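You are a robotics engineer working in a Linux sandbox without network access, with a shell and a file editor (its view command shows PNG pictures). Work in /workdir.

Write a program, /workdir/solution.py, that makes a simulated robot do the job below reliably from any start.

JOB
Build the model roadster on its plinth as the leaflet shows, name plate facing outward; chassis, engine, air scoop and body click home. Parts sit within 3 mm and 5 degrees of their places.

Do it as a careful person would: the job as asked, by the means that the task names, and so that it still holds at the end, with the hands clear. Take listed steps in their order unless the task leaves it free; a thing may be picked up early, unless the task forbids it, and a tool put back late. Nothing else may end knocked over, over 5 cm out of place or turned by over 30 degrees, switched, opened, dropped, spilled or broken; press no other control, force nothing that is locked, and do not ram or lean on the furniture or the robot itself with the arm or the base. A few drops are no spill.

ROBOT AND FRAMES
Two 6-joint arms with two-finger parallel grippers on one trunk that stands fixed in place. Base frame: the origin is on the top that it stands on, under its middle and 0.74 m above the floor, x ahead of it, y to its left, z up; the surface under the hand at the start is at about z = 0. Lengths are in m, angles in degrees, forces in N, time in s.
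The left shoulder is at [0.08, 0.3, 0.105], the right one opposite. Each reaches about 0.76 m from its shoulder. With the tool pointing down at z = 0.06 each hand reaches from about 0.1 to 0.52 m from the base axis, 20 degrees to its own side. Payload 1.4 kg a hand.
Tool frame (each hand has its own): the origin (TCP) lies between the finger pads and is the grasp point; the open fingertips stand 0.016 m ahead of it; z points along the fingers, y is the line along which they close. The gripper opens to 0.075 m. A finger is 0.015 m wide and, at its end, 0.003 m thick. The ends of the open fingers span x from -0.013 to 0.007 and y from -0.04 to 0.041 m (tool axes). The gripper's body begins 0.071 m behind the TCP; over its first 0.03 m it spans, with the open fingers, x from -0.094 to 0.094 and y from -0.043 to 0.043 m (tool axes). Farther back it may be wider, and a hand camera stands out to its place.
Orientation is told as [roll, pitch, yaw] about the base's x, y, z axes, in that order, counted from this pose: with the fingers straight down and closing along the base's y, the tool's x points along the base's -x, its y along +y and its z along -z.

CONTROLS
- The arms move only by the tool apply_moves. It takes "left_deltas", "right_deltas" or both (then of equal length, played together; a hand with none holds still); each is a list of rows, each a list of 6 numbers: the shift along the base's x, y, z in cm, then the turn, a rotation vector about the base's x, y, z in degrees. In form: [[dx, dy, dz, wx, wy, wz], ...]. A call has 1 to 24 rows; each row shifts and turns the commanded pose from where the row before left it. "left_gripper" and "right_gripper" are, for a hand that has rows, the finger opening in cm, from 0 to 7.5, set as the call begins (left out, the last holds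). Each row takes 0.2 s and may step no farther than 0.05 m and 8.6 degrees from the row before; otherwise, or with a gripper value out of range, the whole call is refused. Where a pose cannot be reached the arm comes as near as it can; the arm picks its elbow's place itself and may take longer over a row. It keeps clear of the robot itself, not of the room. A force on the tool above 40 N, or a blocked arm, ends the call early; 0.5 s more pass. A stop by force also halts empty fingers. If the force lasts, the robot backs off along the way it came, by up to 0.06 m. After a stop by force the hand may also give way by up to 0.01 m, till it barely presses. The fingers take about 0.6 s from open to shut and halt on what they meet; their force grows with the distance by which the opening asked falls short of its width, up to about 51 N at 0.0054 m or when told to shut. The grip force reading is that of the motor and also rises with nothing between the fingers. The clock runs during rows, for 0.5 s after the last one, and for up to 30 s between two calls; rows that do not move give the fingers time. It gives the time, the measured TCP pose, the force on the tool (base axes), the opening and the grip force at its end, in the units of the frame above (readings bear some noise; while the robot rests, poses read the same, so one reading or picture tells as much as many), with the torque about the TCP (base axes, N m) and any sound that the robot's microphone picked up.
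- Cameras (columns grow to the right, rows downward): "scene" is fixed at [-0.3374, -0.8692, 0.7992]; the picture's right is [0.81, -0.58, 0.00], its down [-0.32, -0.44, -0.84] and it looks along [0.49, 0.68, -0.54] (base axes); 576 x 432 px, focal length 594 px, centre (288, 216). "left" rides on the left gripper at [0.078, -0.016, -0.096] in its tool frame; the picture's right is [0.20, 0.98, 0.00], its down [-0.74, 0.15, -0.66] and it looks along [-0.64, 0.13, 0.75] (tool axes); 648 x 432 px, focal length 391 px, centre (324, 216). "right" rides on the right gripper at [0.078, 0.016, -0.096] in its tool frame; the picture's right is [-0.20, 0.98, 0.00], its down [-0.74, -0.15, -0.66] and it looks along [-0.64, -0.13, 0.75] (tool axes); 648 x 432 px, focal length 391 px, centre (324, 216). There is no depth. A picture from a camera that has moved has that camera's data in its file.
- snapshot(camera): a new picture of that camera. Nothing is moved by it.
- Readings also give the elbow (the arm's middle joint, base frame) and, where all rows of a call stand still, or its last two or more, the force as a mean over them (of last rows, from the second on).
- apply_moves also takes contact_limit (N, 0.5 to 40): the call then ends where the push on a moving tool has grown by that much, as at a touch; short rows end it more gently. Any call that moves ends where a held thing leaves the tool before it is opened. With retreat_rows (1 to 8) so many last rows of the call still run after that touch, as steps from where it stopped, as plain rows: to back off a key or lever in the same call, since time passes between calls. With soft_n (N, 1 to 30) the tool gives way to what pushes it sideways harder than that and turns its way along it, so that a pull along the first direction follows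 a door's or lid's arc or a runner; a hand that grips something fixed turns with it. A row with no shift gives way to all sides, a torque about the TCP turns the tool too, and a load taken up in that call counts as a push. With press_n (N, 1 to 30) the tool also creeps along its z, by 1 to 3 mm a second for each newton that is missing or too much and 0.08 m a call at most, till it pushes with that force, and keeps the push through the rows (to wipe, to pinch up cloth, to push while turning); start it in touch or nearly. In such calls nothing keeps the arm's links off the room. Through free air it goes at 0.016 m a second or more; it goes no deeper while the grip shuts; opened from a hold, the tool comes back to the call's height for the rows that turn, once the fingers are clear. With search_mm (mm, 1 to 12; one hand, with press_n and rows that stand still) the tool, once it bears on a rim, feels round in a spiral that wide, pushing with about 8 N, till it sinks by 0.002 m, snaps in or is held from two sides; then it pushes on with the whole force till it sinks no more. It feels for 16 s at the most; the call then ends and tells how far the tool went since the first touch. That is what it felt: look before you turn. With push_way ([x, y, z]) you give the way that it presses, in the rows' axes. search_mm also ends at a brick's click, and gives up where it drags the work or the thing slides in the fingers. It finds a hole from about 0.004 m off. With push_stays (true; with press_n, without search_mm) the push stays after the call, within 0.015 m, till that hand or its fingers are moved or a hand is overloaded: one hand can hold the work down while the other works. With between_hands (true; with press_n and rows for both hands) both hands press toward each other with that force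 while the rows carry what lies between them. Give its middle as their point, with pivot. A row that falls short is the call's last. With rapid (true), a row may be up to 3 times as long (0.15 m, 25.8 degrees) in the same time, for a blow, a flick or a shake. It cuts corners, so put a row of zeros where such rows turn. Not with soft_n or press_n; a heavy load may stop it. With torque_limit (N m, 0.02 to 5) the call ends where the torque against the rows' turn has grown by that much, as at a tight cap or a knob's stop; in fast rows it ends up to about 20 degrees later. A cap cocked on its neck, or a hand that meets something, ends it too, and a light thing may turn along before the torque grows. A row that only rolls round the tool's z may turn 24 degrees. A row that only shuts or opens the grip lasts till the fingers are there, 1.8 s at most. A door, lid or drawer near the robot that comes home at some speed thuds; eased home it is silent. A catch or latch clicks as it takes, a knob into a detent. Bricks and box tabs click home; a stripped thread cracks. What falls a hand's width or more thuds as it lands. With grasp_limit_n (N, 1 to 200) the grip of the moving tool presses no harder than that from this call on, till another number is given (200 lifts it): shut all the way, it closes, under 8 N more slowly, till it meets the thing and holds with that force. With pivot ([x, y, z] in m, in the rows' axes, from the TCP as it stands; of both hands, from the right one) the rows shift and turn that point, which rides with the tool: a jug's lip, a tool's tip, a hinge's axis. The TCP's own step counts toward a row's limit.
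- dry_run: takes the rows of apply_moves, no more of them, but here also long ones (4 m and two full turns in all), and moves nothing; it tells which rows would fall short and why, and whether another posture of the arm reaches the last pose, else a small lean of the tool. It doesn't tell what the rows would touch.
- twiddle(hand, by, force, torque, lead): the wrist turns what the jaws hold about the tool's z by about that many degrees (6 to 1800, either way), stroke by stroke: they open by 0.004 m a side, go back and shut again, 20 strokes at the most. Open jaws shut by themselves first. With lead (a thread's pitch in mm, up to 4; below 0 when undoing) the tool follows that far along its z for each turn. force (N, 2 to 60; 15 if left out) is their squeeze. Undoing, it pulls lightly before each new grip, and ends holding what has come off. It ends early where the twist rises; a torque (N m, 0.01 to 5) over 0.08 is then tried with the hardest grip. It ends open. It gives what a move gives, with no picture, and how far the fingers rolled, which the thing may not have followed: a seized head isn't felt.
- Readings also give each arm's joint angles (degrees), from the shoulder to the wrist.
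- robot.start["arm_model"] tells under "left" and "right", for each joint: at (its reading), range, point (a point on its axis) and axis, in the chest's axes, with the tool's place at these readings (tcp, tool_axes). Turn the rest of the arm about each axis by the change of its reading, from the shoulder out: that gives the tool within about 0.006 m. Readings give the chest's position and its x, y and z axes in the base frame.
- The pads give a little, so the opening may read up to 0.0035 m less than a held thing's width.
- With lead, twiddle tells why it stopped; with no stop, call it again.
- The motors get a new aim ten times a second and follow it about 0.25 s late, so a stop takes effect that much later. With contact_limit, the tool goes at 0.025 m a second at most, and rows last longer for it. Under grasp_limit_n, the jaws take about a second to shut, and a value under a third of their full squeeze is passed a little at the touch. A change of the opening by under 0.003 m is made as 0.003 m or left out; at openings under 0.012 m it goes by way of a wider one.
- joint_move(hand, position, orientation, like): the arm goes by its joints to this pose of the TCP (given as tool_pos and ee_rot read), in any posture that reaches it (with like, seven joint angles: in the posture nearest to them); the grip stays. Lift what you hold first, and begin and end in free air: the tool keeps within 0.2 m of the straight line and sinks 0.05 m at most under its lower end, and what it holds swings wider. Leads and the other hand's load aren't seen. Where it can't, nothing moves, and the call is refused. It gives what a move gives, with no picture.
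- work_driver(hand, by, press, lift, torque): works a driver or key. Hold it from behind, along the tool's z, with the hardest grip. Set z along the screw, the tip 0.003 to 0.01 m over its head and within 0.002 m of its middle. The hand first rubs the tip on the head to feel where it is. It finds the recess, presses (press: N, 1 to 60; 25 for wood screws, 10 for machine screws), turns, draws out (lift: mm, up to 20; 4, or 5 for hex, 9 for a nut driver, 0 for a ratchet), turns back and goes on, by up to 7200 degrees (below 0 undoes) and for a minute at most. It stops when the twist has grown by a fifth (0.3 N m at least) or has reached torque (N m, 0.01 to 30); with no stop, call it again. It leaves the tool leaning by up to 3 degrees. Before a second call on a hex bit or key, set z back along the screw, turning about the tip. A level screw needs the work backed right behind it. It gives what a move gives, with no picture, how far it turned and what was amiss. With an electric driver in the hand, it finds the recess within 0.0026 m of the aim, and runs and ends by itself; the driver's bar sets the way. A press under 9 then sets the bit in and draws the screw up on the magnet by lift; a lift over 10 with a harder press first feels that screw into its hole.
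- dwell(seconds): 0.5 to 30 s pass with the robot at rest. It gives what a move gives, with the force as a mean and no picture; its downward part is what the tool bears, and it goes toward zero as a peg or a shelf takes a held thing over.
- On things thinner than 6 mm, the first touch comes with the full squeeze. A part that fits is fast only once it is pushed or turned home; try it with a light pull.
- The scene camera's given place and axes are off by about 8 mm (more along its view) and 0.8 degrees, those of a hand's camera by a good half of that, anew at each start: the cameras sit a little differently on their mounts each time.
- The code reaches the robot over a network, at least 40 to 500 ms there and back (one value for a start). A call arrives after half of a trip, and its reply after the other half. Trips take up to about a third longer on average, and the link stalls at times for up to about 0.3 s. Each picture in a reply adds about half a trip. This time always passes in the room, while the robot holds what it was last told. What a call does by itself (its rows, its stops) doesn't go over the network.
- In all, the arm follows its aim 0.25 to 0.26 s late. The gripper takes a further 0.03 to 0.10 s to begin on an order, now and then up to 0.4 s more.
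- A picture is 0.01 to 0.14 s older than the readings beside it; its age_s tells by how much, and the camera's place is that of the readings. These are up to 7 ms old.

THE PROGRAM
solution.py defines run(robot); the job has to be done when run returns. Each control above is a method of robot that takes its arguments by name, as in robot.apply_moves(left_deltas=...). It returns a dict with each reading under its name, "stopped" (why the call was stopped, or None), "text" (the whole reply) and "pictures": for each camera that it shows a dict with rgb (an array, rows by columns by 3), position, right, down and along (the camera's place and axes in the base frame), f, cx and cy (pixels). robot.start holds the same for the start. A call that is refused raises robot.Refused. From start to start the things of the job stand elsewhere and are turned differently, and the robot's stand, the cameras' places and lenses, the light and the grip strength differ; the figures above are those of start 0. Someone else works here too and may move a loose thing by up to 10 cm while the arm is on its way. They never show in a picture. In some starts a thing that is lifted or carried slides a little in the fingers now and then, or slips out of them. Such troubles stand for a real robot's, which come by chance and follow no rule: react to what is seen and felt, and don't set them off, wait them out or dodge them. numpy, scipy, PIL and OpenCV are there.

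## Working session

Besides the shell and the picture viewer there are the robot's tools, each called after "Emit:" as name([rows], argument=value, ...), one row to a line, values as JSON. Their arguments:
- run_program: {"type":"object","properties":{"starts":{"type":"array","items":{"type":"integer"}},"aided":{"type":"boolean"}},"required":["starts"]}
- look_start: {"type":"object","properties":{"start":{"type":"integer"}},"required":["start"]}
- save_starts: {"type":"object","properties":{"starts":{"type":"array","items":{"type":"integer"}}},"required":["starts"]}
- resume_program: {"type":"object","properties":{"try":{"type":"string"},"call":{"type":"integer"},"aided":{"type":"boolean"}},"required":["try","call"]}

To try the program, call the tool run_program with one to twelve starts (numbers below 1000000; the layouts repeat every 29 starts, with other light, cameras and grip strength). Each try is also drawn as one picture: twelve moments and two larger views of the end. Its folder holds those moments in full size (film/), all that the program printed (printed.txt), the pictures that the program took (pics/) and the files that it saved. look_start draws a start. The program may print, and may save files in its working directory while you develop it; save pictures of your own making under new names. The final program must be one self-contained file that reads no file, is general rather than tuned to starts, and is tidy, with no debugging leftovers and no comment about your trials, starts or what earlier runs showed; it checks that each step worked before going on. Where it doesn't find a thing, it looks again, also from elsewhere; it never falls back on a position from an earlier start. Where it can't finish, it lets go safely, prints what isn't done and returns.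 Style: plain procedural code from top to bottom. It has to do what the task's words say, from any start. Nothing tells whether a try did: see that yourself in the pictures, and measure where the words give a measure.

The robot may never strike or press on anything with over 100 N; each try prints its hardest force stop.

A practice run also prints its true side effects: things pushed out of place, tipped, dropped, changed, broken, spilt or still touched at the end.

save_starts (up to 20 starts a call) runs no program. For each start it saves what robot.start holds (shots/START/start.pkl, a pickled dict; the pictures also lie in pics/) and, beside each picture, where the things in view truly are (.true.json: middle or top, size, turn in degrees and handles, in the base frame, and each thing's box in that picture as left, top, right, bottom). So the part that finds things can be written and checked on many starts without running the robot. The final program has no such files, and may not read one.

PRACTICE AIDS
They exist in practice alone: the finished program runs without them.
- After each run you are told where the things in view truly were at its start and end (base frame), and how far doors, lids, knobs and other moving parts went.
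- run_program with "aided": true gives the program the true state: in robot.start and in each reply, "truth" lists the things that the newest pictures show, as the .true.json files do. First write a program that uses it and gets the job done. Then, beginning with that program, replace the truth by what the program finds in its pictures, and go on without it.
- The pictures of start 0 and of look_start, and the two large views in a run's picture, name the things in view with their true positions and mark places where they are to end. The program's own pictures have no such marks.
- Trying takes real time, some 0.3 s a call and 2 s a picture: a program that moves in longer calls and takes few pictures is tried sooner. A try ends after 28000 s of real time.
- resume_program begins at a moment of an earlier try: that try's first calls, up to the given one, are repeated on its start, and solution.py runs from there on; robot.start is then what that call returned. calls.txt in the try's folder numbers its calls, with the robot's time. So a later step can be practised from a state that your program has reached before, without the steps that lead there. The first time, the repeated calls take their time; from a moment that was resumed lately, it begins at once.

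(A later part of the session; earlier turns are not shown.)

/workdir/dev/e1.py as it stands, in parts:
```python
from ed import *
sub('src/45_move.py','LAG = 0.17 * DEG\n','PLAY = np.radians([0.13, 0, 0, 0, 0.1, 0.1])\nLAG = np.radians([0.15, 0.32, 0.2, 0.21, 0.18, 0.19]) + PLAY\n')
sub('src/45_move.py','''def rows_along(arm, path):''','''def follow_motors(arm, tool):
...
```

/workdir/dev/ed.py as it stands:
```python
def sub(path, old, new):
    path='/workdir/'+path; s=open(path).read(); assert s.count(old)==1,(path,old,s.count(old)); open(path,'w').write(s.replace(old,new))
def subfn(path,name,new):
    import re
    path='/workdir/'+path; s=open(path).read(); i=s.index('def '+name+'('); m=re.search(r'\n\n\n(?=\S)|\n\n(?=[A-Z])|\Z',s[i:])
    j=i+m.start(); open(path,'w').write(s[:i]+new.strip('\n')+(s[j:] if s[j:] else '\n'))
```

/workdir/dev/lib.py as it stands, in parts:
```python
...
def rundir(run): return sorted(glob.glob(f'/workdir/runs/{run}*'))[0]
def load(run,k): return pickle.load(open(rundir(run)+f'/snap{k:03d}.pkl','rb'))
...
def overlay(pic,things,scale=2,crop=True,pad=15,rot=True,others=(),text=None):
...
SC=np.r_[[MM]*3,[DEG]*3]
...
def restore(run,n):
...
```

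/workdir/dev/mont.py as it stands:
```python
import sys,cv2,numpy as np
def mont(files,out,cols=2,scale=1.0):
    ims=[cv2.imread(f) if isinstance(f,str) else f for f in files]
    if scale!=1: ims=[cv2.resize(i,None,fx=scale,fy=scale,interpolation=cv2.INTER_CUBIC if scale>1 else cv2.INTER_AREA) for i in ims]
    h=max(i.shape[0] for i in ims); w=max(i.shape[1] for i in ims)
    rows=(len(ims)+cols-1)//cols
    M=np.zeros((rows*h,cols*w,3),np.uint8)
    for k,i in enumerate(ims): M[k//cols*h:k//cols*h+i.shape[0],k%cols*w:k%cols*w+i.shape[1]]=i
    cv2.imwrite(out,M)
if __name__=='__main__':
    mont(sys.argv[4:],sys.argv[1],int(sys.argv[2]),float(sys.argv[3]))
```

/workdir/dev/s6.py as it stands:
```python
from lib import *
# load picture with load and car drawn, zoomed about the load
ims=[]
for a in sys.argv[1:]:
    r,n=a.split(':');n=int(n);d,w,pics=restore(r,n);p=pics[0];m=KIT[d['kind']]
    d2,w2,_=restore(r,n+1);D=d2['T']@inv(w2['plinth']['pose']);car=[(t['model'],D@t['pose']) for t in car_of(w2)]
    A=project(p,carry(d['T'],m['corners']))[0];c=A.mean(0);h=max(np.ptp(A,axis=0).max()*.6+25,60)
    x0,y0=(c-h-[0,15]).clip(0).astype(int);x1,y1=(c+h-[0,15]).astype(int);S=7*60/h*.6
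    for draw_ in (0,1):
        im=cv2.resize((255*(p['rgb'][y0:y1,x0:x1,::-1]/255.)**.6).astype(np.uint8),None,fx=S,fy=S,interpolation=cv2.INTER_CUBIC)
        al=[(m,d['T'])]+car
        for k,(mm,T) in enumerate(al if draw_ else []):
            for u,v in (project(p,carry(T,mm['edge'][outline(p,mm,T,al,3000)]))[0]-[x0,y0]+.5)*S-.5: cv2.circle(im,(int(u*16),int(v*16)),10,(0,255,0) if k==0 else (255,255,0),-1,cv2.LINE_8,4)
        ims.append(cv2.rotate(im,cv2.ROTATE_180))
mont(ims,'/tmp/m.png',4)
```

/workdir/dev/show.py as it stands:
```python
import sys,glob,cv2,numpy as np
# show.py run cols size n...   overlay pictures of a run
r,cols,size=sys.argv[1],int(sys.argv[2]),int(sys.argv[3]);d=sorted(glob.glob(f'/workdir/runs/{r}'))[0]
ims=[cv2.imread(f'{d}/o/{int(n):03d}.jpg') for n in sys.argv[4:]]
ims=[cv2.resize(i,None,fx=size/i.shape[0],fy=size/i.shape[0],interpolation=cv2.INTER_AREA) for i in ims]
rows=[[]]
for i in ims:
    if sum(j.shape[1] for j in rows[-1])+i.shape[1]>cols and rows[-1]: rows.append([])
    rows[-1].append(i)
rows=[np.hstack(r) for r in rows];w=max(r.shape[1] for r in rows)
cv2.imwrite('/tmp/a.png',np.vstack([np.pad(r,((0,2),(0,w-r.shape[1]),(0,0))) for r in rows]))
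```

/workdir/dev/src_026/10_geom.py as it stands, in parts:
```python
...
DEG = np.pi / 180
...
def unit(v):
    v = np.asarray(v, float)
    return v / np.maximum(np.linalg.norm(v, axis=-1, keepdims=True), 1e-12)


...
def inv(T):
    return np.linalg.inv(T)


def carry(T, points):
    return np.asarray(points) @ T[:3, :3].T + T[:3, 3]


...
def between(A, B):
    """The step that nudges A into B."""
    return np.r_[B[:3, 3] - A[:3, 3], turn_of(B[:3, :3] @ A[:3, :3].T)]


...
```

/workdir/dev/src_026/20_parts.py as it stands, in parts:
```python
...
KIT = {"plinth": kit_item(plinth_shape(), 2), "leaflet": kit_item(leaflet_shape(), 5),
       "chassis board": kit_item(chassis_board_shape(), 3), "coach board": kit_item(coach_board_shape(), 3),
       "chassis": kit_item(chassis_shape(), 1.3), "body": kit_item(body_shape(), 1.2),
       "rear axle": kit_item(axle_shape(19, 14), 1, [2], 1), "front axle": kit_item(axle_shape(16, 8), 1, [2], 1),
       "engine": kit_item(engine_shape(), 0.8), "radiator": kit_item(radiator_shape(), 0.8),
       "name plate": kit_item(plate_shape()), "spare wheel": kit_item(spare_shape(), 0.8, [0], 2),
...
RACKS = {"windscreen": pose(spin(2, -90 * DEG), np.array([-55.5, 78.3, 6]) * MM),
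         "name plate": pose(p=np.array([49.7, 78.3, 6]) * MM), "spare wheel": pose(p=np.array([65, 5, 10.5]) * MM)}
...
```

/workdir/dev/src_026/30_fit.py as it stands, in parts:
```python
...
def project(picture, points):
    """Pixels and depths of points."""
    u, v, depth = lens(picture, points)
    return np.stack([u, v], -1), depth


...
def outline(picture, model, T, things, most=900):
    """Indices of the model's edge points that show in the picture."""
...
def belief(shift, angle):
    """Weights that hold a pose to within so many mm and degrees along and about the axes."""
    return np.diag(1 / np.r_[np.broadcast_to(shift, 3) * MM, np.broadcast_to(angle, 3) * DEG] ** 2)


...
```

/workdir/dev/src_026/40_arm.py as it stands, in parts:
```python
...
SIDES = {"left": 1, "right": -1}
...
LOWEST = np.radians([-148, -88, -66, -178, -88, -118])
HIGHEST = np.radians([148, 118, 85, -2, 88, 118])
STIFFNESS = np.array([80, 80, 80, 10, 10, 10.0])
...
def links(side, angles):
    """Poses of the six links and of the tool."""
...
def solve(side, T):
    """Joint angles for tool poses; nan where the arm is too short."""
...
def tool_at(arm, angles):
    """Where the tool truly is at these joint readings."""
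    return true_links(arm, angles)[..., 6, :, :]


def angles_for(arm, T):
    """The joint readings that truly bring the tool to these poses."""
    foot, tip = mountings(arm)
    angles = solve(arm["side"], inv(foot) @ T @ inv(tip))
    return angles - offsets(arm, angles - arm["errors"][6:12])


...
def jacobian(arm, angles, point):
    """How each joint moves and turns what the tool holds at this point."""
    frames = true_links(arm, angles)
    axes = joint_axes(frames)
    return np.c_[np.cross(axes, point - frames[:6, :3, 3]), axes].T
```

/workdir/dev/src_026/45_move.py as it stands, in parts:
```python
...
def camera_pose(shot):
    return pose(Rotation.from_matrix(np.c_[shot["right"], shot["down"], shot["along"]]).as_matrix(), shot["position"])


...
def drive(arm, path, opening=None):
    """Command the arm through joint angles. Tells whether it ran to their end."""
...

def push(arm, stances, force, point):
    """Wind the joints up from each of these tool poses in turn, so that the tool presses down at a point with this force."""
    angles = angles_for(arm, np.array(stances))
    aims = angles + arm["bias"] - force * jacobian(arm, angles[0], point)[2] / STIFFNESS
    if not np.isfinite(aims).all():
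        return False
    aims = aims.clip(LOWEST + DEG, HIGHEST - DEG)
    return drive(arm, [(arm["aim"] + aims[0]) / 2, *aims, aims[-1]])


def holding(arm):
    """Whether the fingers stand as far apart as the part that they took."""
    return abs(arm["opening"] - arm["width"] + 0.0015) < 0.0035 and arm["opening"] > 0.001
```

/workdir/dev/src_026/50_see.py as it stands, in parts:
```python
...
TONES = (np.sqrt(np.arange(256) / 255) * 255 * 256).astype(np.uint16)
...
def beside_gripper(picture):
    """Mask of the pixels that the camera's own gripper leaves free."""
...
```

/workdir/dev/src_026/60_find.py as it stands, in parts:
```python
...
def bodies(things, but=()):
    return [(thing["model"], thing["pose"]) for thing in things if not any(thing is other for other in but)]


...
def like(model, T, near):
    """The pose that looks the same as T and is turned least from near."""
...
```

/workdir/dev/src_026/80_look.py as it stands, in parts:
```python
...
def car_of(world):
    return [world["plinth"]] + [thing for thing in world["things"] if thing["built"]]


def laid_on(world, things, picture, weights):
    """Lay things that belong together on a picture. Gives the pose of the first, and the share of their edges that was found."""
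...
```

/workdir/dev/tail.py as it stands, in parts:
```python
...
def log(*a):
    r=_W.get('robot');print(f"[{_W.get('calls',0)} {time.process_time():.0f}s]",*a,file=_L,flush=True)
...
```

```bash
cd /workdir/dev && python s6.py 026_start44:37 026_start44:73 && python show.py 026_start44 1300 330 30 40 48 80
```

```text
(no output)
```

View /tmp/a.png

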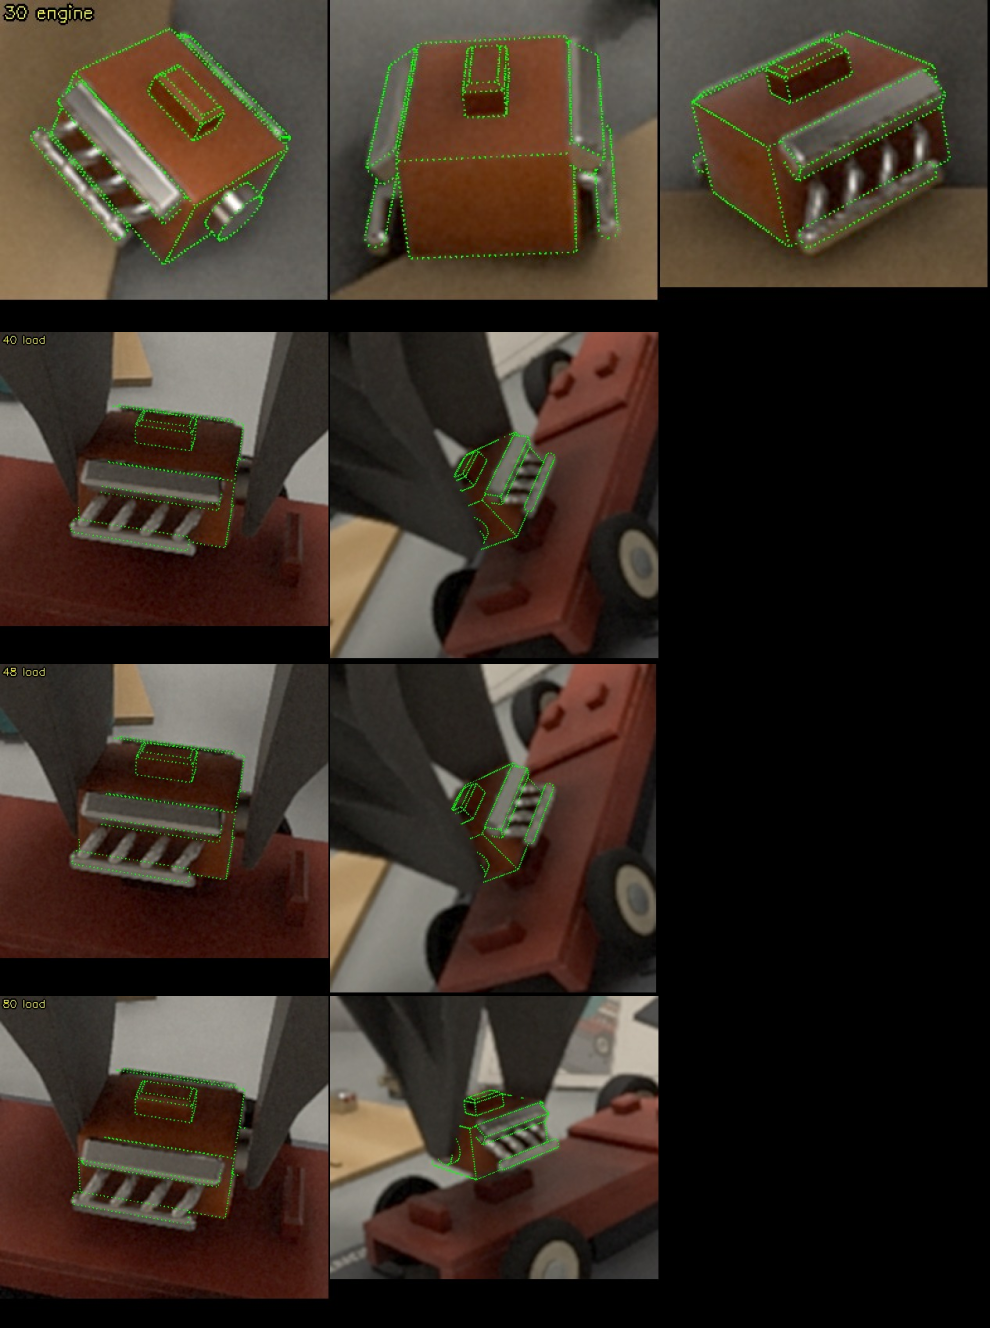

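View /tmp/m.png

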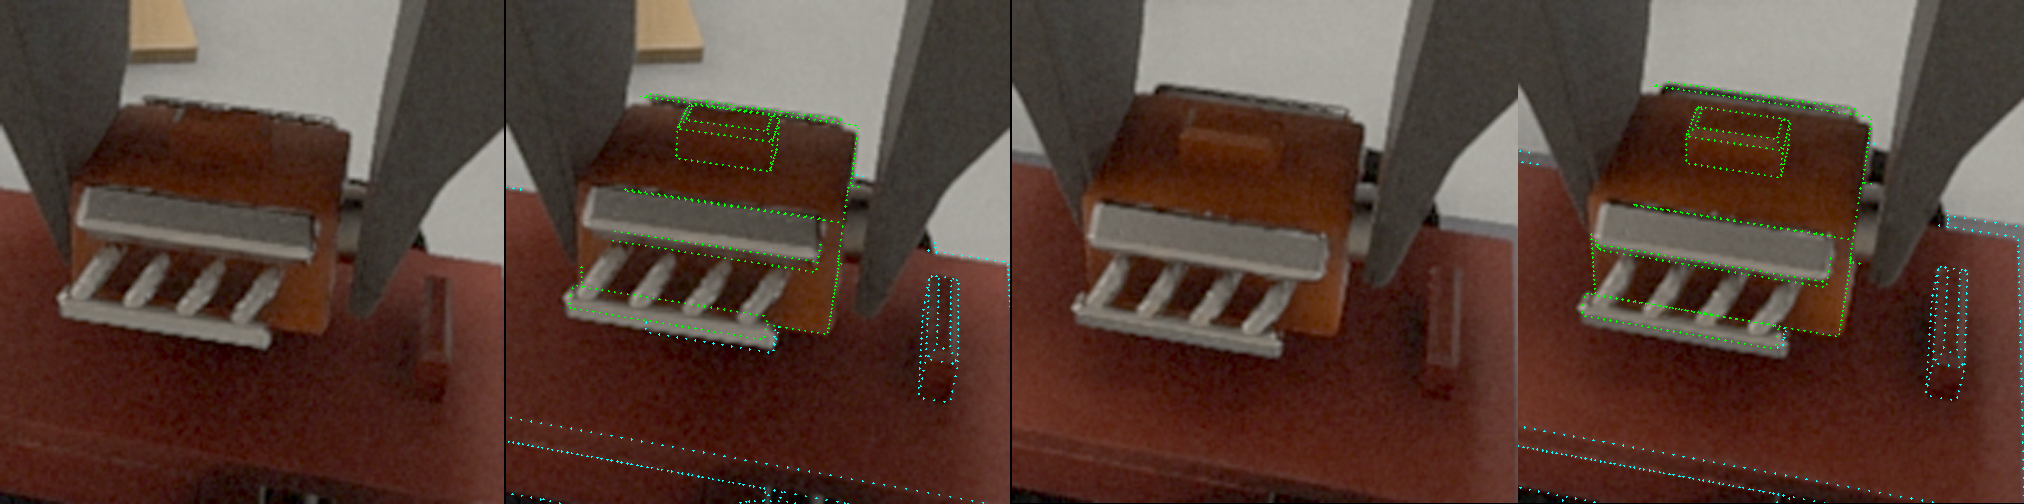

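```bash
cd /workdir/dev && cat > z1.py <<'E'
from lib import *
# zoom on the load in all pictures of a dump, with and without overlay
ims=[]
for a in sys.argv[1:]:
    r,n=a.split(':');n=int(n);d,w,pics=restore(r,n);m=KIT[d['kind']];car=bodies(car_of(w))
    for p in pics[-1:]:
      A=project(p,carry(d['T'],m['corners']))[0];c=A.mean(0);h=max(np.ptp(A,axis=0).max()*.6+15,40)
      x0,y0=(c-h-[0,10]).clip(0).astype(int);x1,y1=(c+h-[0,10]).astype(int);S=230/h
      for draw_ in (0,1):
        im=cv2.resize((255*(p['rgb'][y0:y1,x0:x1,::-1]/255.)**.55).astype(np.uint8),None,fx=S,fy=S,interpolation=cv2.INTER_CUBIC)
        al=[(m,d['T'])]+car
        for k,(mm,T) in enumerate(al if draw_ else []):
            for u,v in (project(p,carry(T,mm['edge'][outline(p,mm,T,al,3000)]))[0]-[x0,y0]+.5)*S-.5: cv2.circle(im,(int(u*16),int(v*16)),10,(0,255,0) if k==0 else (255,255,0),-1,cv2.LINE_8,4)
        ims.append(cv2.rotate(im,cv2.ROTATE_180))
mont(ims,'/tmp/m.png',4)
E
python z1.py 026_start44:40 026_start44:56 026_start44:76 026_start44:80; cat ../src/30_fit.py
```

```text
# ---------------------------------------------------------------- fitting shapes to pictures

def lens(picture, points):
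    """Columns, rows and depths of points."""
    points = np.asarray(points)
    R, eye = picture["pose"][:3, :3], picture["pose"][:3, 3]
    x, y, z = R.T.astype(points.dtype) @ points.reshape(-1, 3).T - (eye @ R).astype(points.dtype)[:, None]
    scale = float(picture["f"]) / np.maximum(z, 0.001)
    u, v = x * scale + float(picture["centre"][0]), y * scale + float(picture["centre"][1])
    return [a.reshape(points.shape[:-1]) for a in (u, v, z)]


def project(picture, points):
    """Pixels and depths of points."""
    u, v, depth = lens(picture, points)
    return np.stack([u, v], -1), depth


def sight(picture, pixels):
    """Directions of the rays through pixels."""
    flat = (np.asarray(pixels, float) - picture["centre"]) / picture["f"]
    return unit(np.concatenate([flat, np.ones_like(flat[..., :1])], -1) @ picture["pose"][:3, :3].T)


def pixel_of(picture, points):
    """Flat indices of the pixels of points, held within the picture."""
    u, v, _ = lens(picture, points)
    rows, columns = picture["free"].shape
    return (v + 0.5).clip(0, rows - 1).astype(np.int32) * columns + (u + 0.5).clip(0, columns - 1).astype(np.int32)


def in_view(picture, points):
    """Which points fall inside the picture and beside the gripper."""
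    return picture["free"].take(pixel_of(picture, points))


def unhidden(picture, points, things):
    seen = in_view(picture, points)
    for model, T in things:
        index = np.flatnonzero(seen)
        seen[index] = ~hidden_by(model, T, points[index], picture["pose"][:3, 3])
    return seen


def outline(picture, model, T, things, most=900):
    """Indices of the model's edge points that show in the picture."""
    to_eye = unit(carry(inv(T), picture["pose"][:3, 3]) - model["edge"])
    left, right = (to_eye * model["left"]).sum(1), (to_eye * model["right"]).sum(1)
    hollow = model["hole"][model["piece"]]
    shows = (left * right < 0) | model["crease"] & (hollow | (np.minimum(left, right) > 0.05))
    index = np.flatnonzero(shows & (np.abs((to_eye * model["way"]).sum(1)) < 0.97))
    index = index[in_view(picture, carry(T, model["edge"][index]))]
    index = index[np.linspace(0, len(index) - 1, min(most, len(index))).astype(int)]
    return index[unhidden(picture, carry(T, model["edge"][index]), things)]


def edge_profile(picture, points, ways, reach):
    """Edge strength across each edge point, with the offsets in pixels and the directions across."""
    pixels, _ = project(picture, points)
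    along = unit(project(picture, points + ways * MM)[0] - pixels)
    across = np.c_[-along[:, 1], along[:, 0]]
    offsets = np.arange(-reach - 1, reach + 1.1, 0.5, dtype=np.float32)
    grid = [np.float32(pixels[:, [k]]) + offsets * np.float32(across[:, [k]]) for k in (0, 1)]
    tone = sum(cv2.remap(picture["tone"], grid[0] + np.float32(s * along[:, [0]]), grid[1] + np.float32(s * along[:, [1]]),
                         cv2.INTER_LINEAR, borderMode=cv2.BORDER_REPLICATE).astype(np.float32) for s in (-0.8, 0.8))
    change = (tone[:, 2:] - tone[:, :-2]) / 512
    return np.sqrt(np.square(change) @ np.ones(3, np.float32)), offsets[1:-1], across, pixels


def match_edges(picture, points, ways, spread):
    """For each edge point the offset to the picture's edge nearby, and the weight of that match."""
    strength, offsets, across, pixels = edge_profile(picture, points, ways, int(2.5 * spread + 2))
    before, middle, after = strength[:, :-2], strength[:, 1:-1], strength[:, 2:]
    peak = (middle >= before) & (middle > after)
    place = offsets[1:-1] + 0.25 * (before - after) / np.minimum(before + after - 2 * middle, -1e-6)
    clear = np.maximum(middle - 1, 0)
    likely = peak * clear / (clear + 4) * np.exp(-0.5 * (np.where(peak, place, 0) / spread) ** 2)
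    likely = likely ** 2
    total = likely.sum(1)
    offset = (likely * np.where(peak, place, 0)).sum(1) / np.maximum(total, 1e-9)
    return offset, np.sqrt(likely.max(1)), across, pixels


def pixel_gain(picture, points, across):
    """Pixels moved across an edge for each metre that its point moves."""
    R = picture["pose"][:3, :3]
    local = (points - picture["pose"][:3, 3]) @ R
    gain = np.c_[across, -(across * local[:, :2]).sum(1) / local[:, 2]] * picture["f"] / local[:, [2]]
    return gain @ R.T


def belief(shift, angle):
    """Weights that hold a pose to within so many mm and degrees along and about the axes."""
    return np.diag(1 / np.r_[np.broadcast_to(shift, 3) * MM, np.broadcast_to(angle, 3) * DEG] ** 2)


def fit(group, T, pictures, others=(), weights=belief(20, 20), expected=None, spreads=(6, 3, 1.5, 1), most=900):
    """Lay a rigid group of (model, pose within the group) on the edges in the pictures.

    Returns the pose, the share of its edges that were found, and how firmly they hold it.
    """
    expected = T if expected is None else expected
    found, firmness = 0.0, np.zeros((6, 6))
    for spread in spreads:
        things = [(model, T @ L) for model, L in group] + list(others)
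        views = []
        for picture in pictures:
            picked = [(model, L, outline(picture, model, T @ L, things, most)) for model, L in group]
            points = np.vstack([carry(L, model["edge"][i]) for model, L, i in picked])
            ways = np.vstack([model["way"][i] @ L[:3, :3].T for model, L, i in picked])
            if len(points) > 5:
                views.append((picture, points, ways))
        if not views:
            return T, 0.0, firmness
        for _ in range(4):
            firmness, pull, matched = np.zeros((6, 6)), np.zeros(6), []
            for picture, local, ways in views:
                points = carry(T, local)
                offset, weight, across, _ = match_edges(picture, points, ways @ T[:3, :3].T, spread)
                gain = pixel_gain(picture, points, across)
                J = np.c_[gain, np.cross(points - T[:3, 3], gain)]
                matched.append(weight)
                weight = weight / (4 + spread ** 2)
                firmness += J.T @ (J * weight[:, None])
                pull += J.T @ (weight * offset)
            step = np.linalg.solve(firmness + weights, 1.3 * pull + weights @ between(T, expected))
            T = nudged(T, step)
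            found = np.concatenate(matched).mean()
            if np.abs(step[:3]).max() < 0.02 * MM * spread and np.abs(step[3:]).max() < 0.05 * DEG * spread:
                break
    return T, found, firmness
```

View /tmp/m.png

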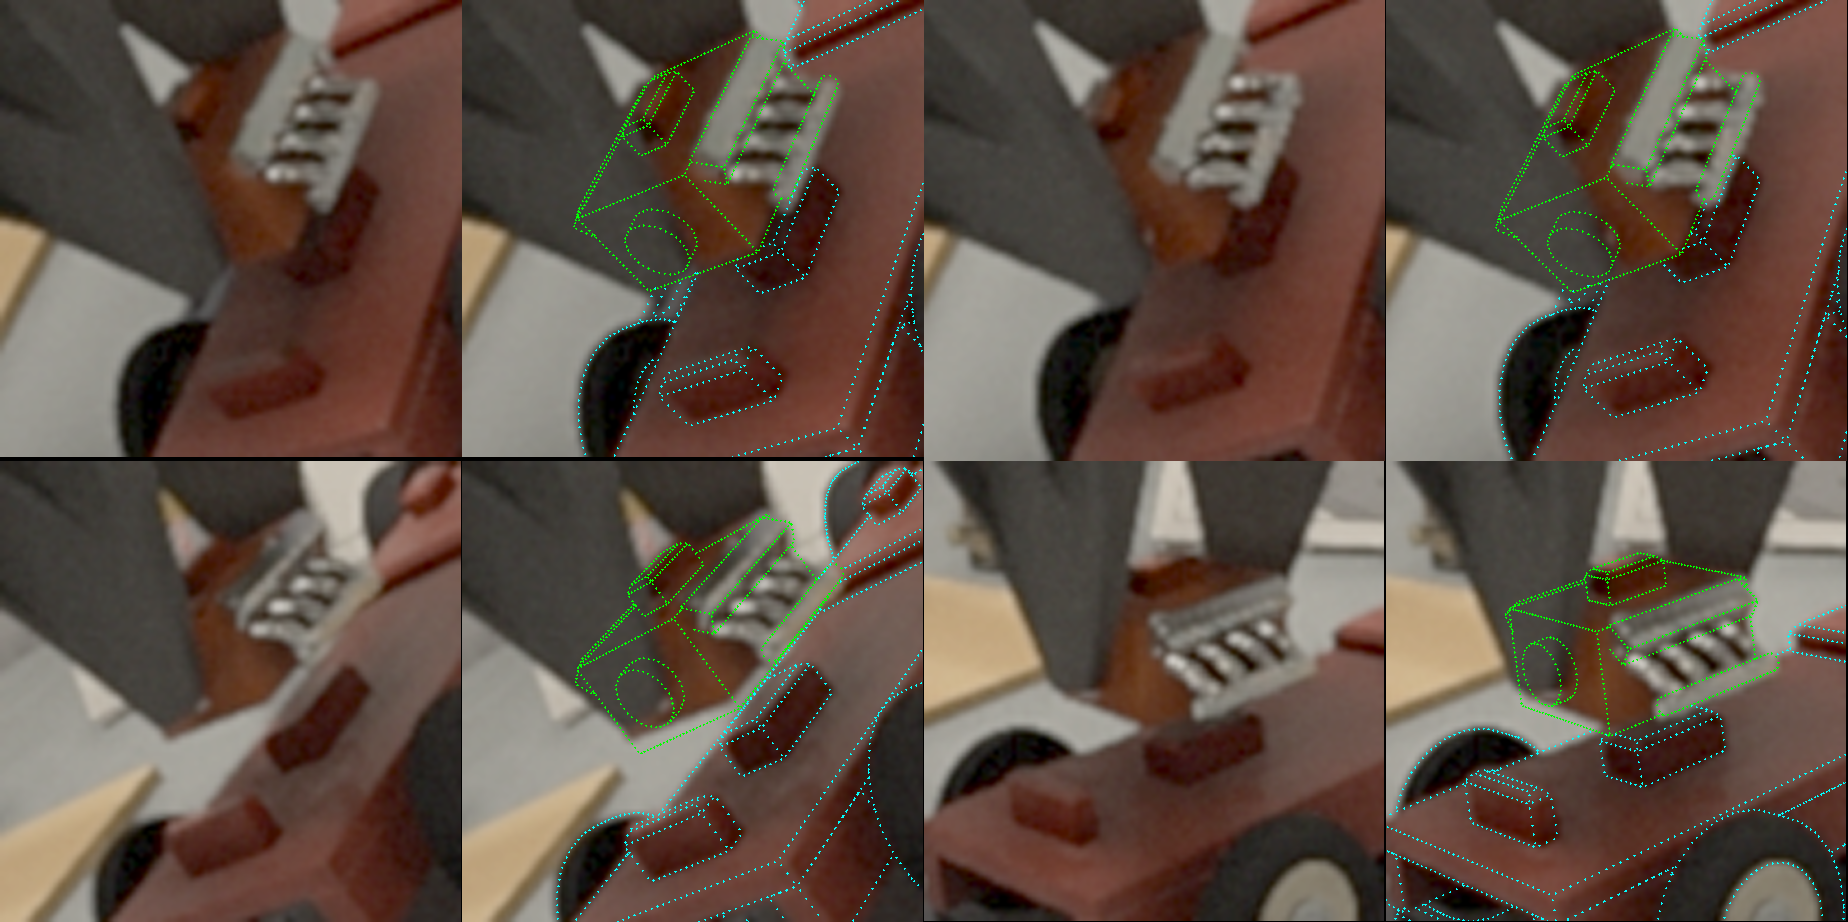

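```bash
cd /workdir/dev && cat > w1.py <<'E'
from lib import *
import re
rows=[]
for rd in sorted(glob.glob('/workdir/runs/02[56]_*')):
    last=None;lines=open(rd+'/log.txt').read().split('\n');res={}
    for l in lines:
        if m:=re.search(r' load #(\d+)',l): last=int(m[1])
        if m:=re.search(r'down ([\d.]+) (\d+) \[(.*)\]',l):
            v=np.array(m[3].split(),float)
            if 0<int(m[2])<100 and v[2]>4.2:
                d=pickle.load(open(rd+f'/o/{last:03d}.pkl','rb'));p=d['pics'][0]
                arm=dict(side=SIDES[p['hand']],errors=d['errors'][p['hand']])
                J=jacobian(arm,p['angles'],d['T'][:3,3])[:3];K=np.linalg.inv(J/STIFFNESS@J.T)/1000
                rows.append((int(m[2]),*v[:2],*K[2,:2]))
                res.setdefault((d['kind'],tuple(K[2].round(1))),[]).append((v[:2],K))
    for k,v in res.items():
        if len(v)>2: print(rd[-7:],k[0],len(v),np.mean([a for a,_ in v],0).round(1),v[0][1][2].round(2),v[0][1][[0,0,1],[0,1,1]].round(2))
R=np.array(rows)
for s in (5,7,10):
    r=R[R[:,0]==s];u=unit(r[:,3:]);al=(r[:,1:3]*u).sum(1);ac=r[:,1]*u[:,1]-r[:,2]*u[:,0];print(s,len(r),al.mean().round(2),al.std().round(2),ac.mean().round(2),ac.std().round(2))
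E
python w1.py
```

```text
start17 air scoop 7 [ 0.7 -0.5] [0.14 0.05 0.76] [0.22 0.06 0.18]
start17 air scoop 13 [0.2 0.2] [0.13 0.05 0.77] [0.22 0.06 0.19]
start17 spare wheel 3 [0.3 0.7] [-0.13 -0.04  0.31] [0.27 0.02 0.15]
_start2 engine 4 [-1.4 -0.4] [-0.18  0.02  0.65] [0.23 0.04 0.16]
start21 seat 3 [-1. -2.] [-0.07 -0.    0.47] [ 0.16 -0.03  0.14]
start37 engine 5 [-1.2  1.6] [-0.08  0.1   0.5 ] [0.15 0.01 0.19]
start37 air scoop 3 [-1.4  2.1] [-0.05  0.04  0.47] [0.15 0.03 0.16]
start44 engine 31 [-1.7  2.7] [-0.08  0.14  0.63] [0.17 0.03 0.2 ]
5 39 0.58 1.03 0.09 1.07
7 27 1.56 2.01 0.17 1.31
10 20 3.25 2.66 -0.29 1.35
```

```bash
cd /workdir/dev && cat > /tmp/e.py <<'E'
from ed import *
subfn('src/45_move.py','push','''
def push(arm, stances, force, point):
    """Wind the joints up from each of these tool poses in turn, so that the tool presses down at a point with this force.

    The arm is stiffest along a slant, so a shift away from the last pose would ease or add to the force; that is made up for.
    """
    angles = angles_for(arm, np.array(stances))
    if not np.isfinite(angles).all():
        return False
    J = jacobian(arm, angles[-1], point)[:3]
    eased = 0.7 * (angles - angles[-1]) @ J.T @ np.linalg.inv(J / STIFFNESS @ J.T)[2]
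    aims = (angles + arm["bias"] - np.outer(force + eased, J[2] / STIFFNESS)).clip(LOWEST + DEG, HIGHEST - DEG)
    return drive(arm, [(arm["aim"] + aims[0]) / 2, *aims, aims[-1]])
''')
E
PYTHONPATH=. python /tmp/e.py; python p5.py 026_start36 131; grep -l "PLAN name plate.*lay-by\|PLAN windscreen.*lay-by" ../runs/0*/log.txt; ls ../runs/026_start36/pics | tail -n +1 | sed -n '1,5p'; grep -n "" ../runs/026_start36/calls.txt | sed -n '600,625p' | cut -c1-150
```

```text
288
src left 0 
src right 39 g24 c0.1 st0.0 room4.4 coach4.4 | g72 c0.1 st0.1 room4.4 coach4.4 | g180 c0.1 st1.3 room11.4 coach11.4 | g71 c0.1 st0.4 room3.9 coach3.9 | g25 c0.1 st0.0 room3.9 coach3.9 | g181 c0.2 st0.0 room11.4 coach11.4 | g277 c0.2 st0.0 room14.6 coach14.6
goal left 64 g132 c0.1 st0.0 room5.4 plint5.4 | g228 c0.1 st0.0 room13.5 rear 13.5 | g72 c0.1 st0.1 room3.4 plint3.4 | g180 c0.1 stinf room-1.5 body-1.5 | g276 c0.1 st2.2 room1.4 seat1.5 | g275 c0.1 stinf room-1.1 seat-1.1 | g179 c0.1 stinf room-5.8 body-5.8
goal right 14 g130 c0.5 stinf room4.2 plint4.2 | g226 c0.5 stinf room12.9 plint13.0 | g225 c1.0 st0.0 room8.0 rear 12.2 | g129 c1.0 st0.0 room3.7 plint3.7 | g128 c1.7 st0.1 room3.3 plint3.3 | g224 c1.7 st0.0 room10.0 rear 10.1 | g223 c2.6 st0.2 room3.0 body5.6
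('right', np.False_, np.float32(8.78636)) 3.1210758686065674
../runs/025_start17/log.txt
../runs/026_start36/log.txt
000_left.json
000_left.png
000_right.json
000_right.png
000_scene.json
600:600 1120.6 s apply_moves
601:601 1120.7 s snapshot
602:602 1122.2 s apply_moves
603:603 1123.5 s apply_moves
604:604 1125.3 s apply_moves
605:605 1126.9 s apply_moves
606:606 1128.7 s apply_moves
607:607 1129.8 s apply_moves
608:608 1129.9 s snapshot
609:609 1135.4 s apply_moves
610:610 1138.3 s apply_moves
611:611 1138.4 s snapshot
612:612 1140.0 s apply_moves
613:613 1140.8 s apply_moves
614:614 1141.5 s apply_moves
615:615 1143.1 s apply_moves
616:616 1143.9 s apply_moves
617:617 1145.7 s apply_moves
618:618 1147.0 s apply_moves
619:619 1148.2 s apply_moves
620:620 1149.6 s apply_moves
621:621 1149.7 s snapshot
622:622 1153.8 s apply_moves
623:623 1159.5 s apply_moves
624:624 1162.0 s apply_moves
625:625 1162.1 s snapshot
```

```bash
cd /workdir/dev && ls ../runs/026_start36/pics | grep png | awk -F_ '$1>0' | wc -l; cat > r1.py <<'E'
from lib import *
run_,n=sys.argv[1],int(sys.argv[2]);d,w,pics=restore(run_,n);rd=rundir(run_);rp=pics[0]
files=[f for f in sorted(glob.glob(rd+'/pics/*.png')) if 'scene' not in f]
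k=next(i for i,f in enumerate(files) if (cv2.imread(f)[:,:,::-1]==rp['rgb']).all())
a=rp['arm'];j=json.load(open(files[k][:-3]+'json'))
a['read_mount']=inv(links(a['side'],rp['angles'])[6])@camera_pose(j)
board=w['things'][1];m=KIT[d['kinds'][0]];ims=[]
for f in files[k:k+3]:
    j=json.load(open(f[:-3]+'json'));rgb=cv2.imread(f)[:,:,::-1].copy();ang=solve(a['side'],camera_pose(j)@inv(a['read_mount']))
    p=dict(rp,angles=ang,opening=rp['opening'] if f==files[k] else .003,rgb=rgb,pose=tool_at(a,ang)@a['mount'],tone=cv2.GaussianBlur(TONES[rgb],(0,0),.6));p['free']=beside_gripper(p)
    T,found=laid_on(w,[board],p,belief((3,3,1),(.5,.5,1.5)))
    R=RACKS[d['kinds'][0]]
    print(f[-15:],round(found,2),between(board['pose']@R,T@R)/SC,between(d['T'],like(m,T@R,d['T']))/SC)
    ims+=[overlay(p,[(board['model'],T)],scale=1,crop=False)]
cv2.imwrite('/tmp/a.png',np.hstack(ims))
E
python r1.py 026_start36 132
```

```text
282
s/652_right.png 0.65 [-0.84   0.544 -0.158  0.11  -0.147  0.046] [ 0.971  0.614  0.469  0.149 -1.347  0.53 ]
s/659_right.png 0.64 [-3.07   0.097 -0.085  0.095 -0.158 -0.257] [-1.26   0.167  0.542  0.131 -1.358  0.228]
s/663_right.png 0.65 [-2.513 -1.18  -0.334 -0.081 -0.07  -0.167] [-0.702 -1.11   0.293 -0.044 -1.27   0.32 ]
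```

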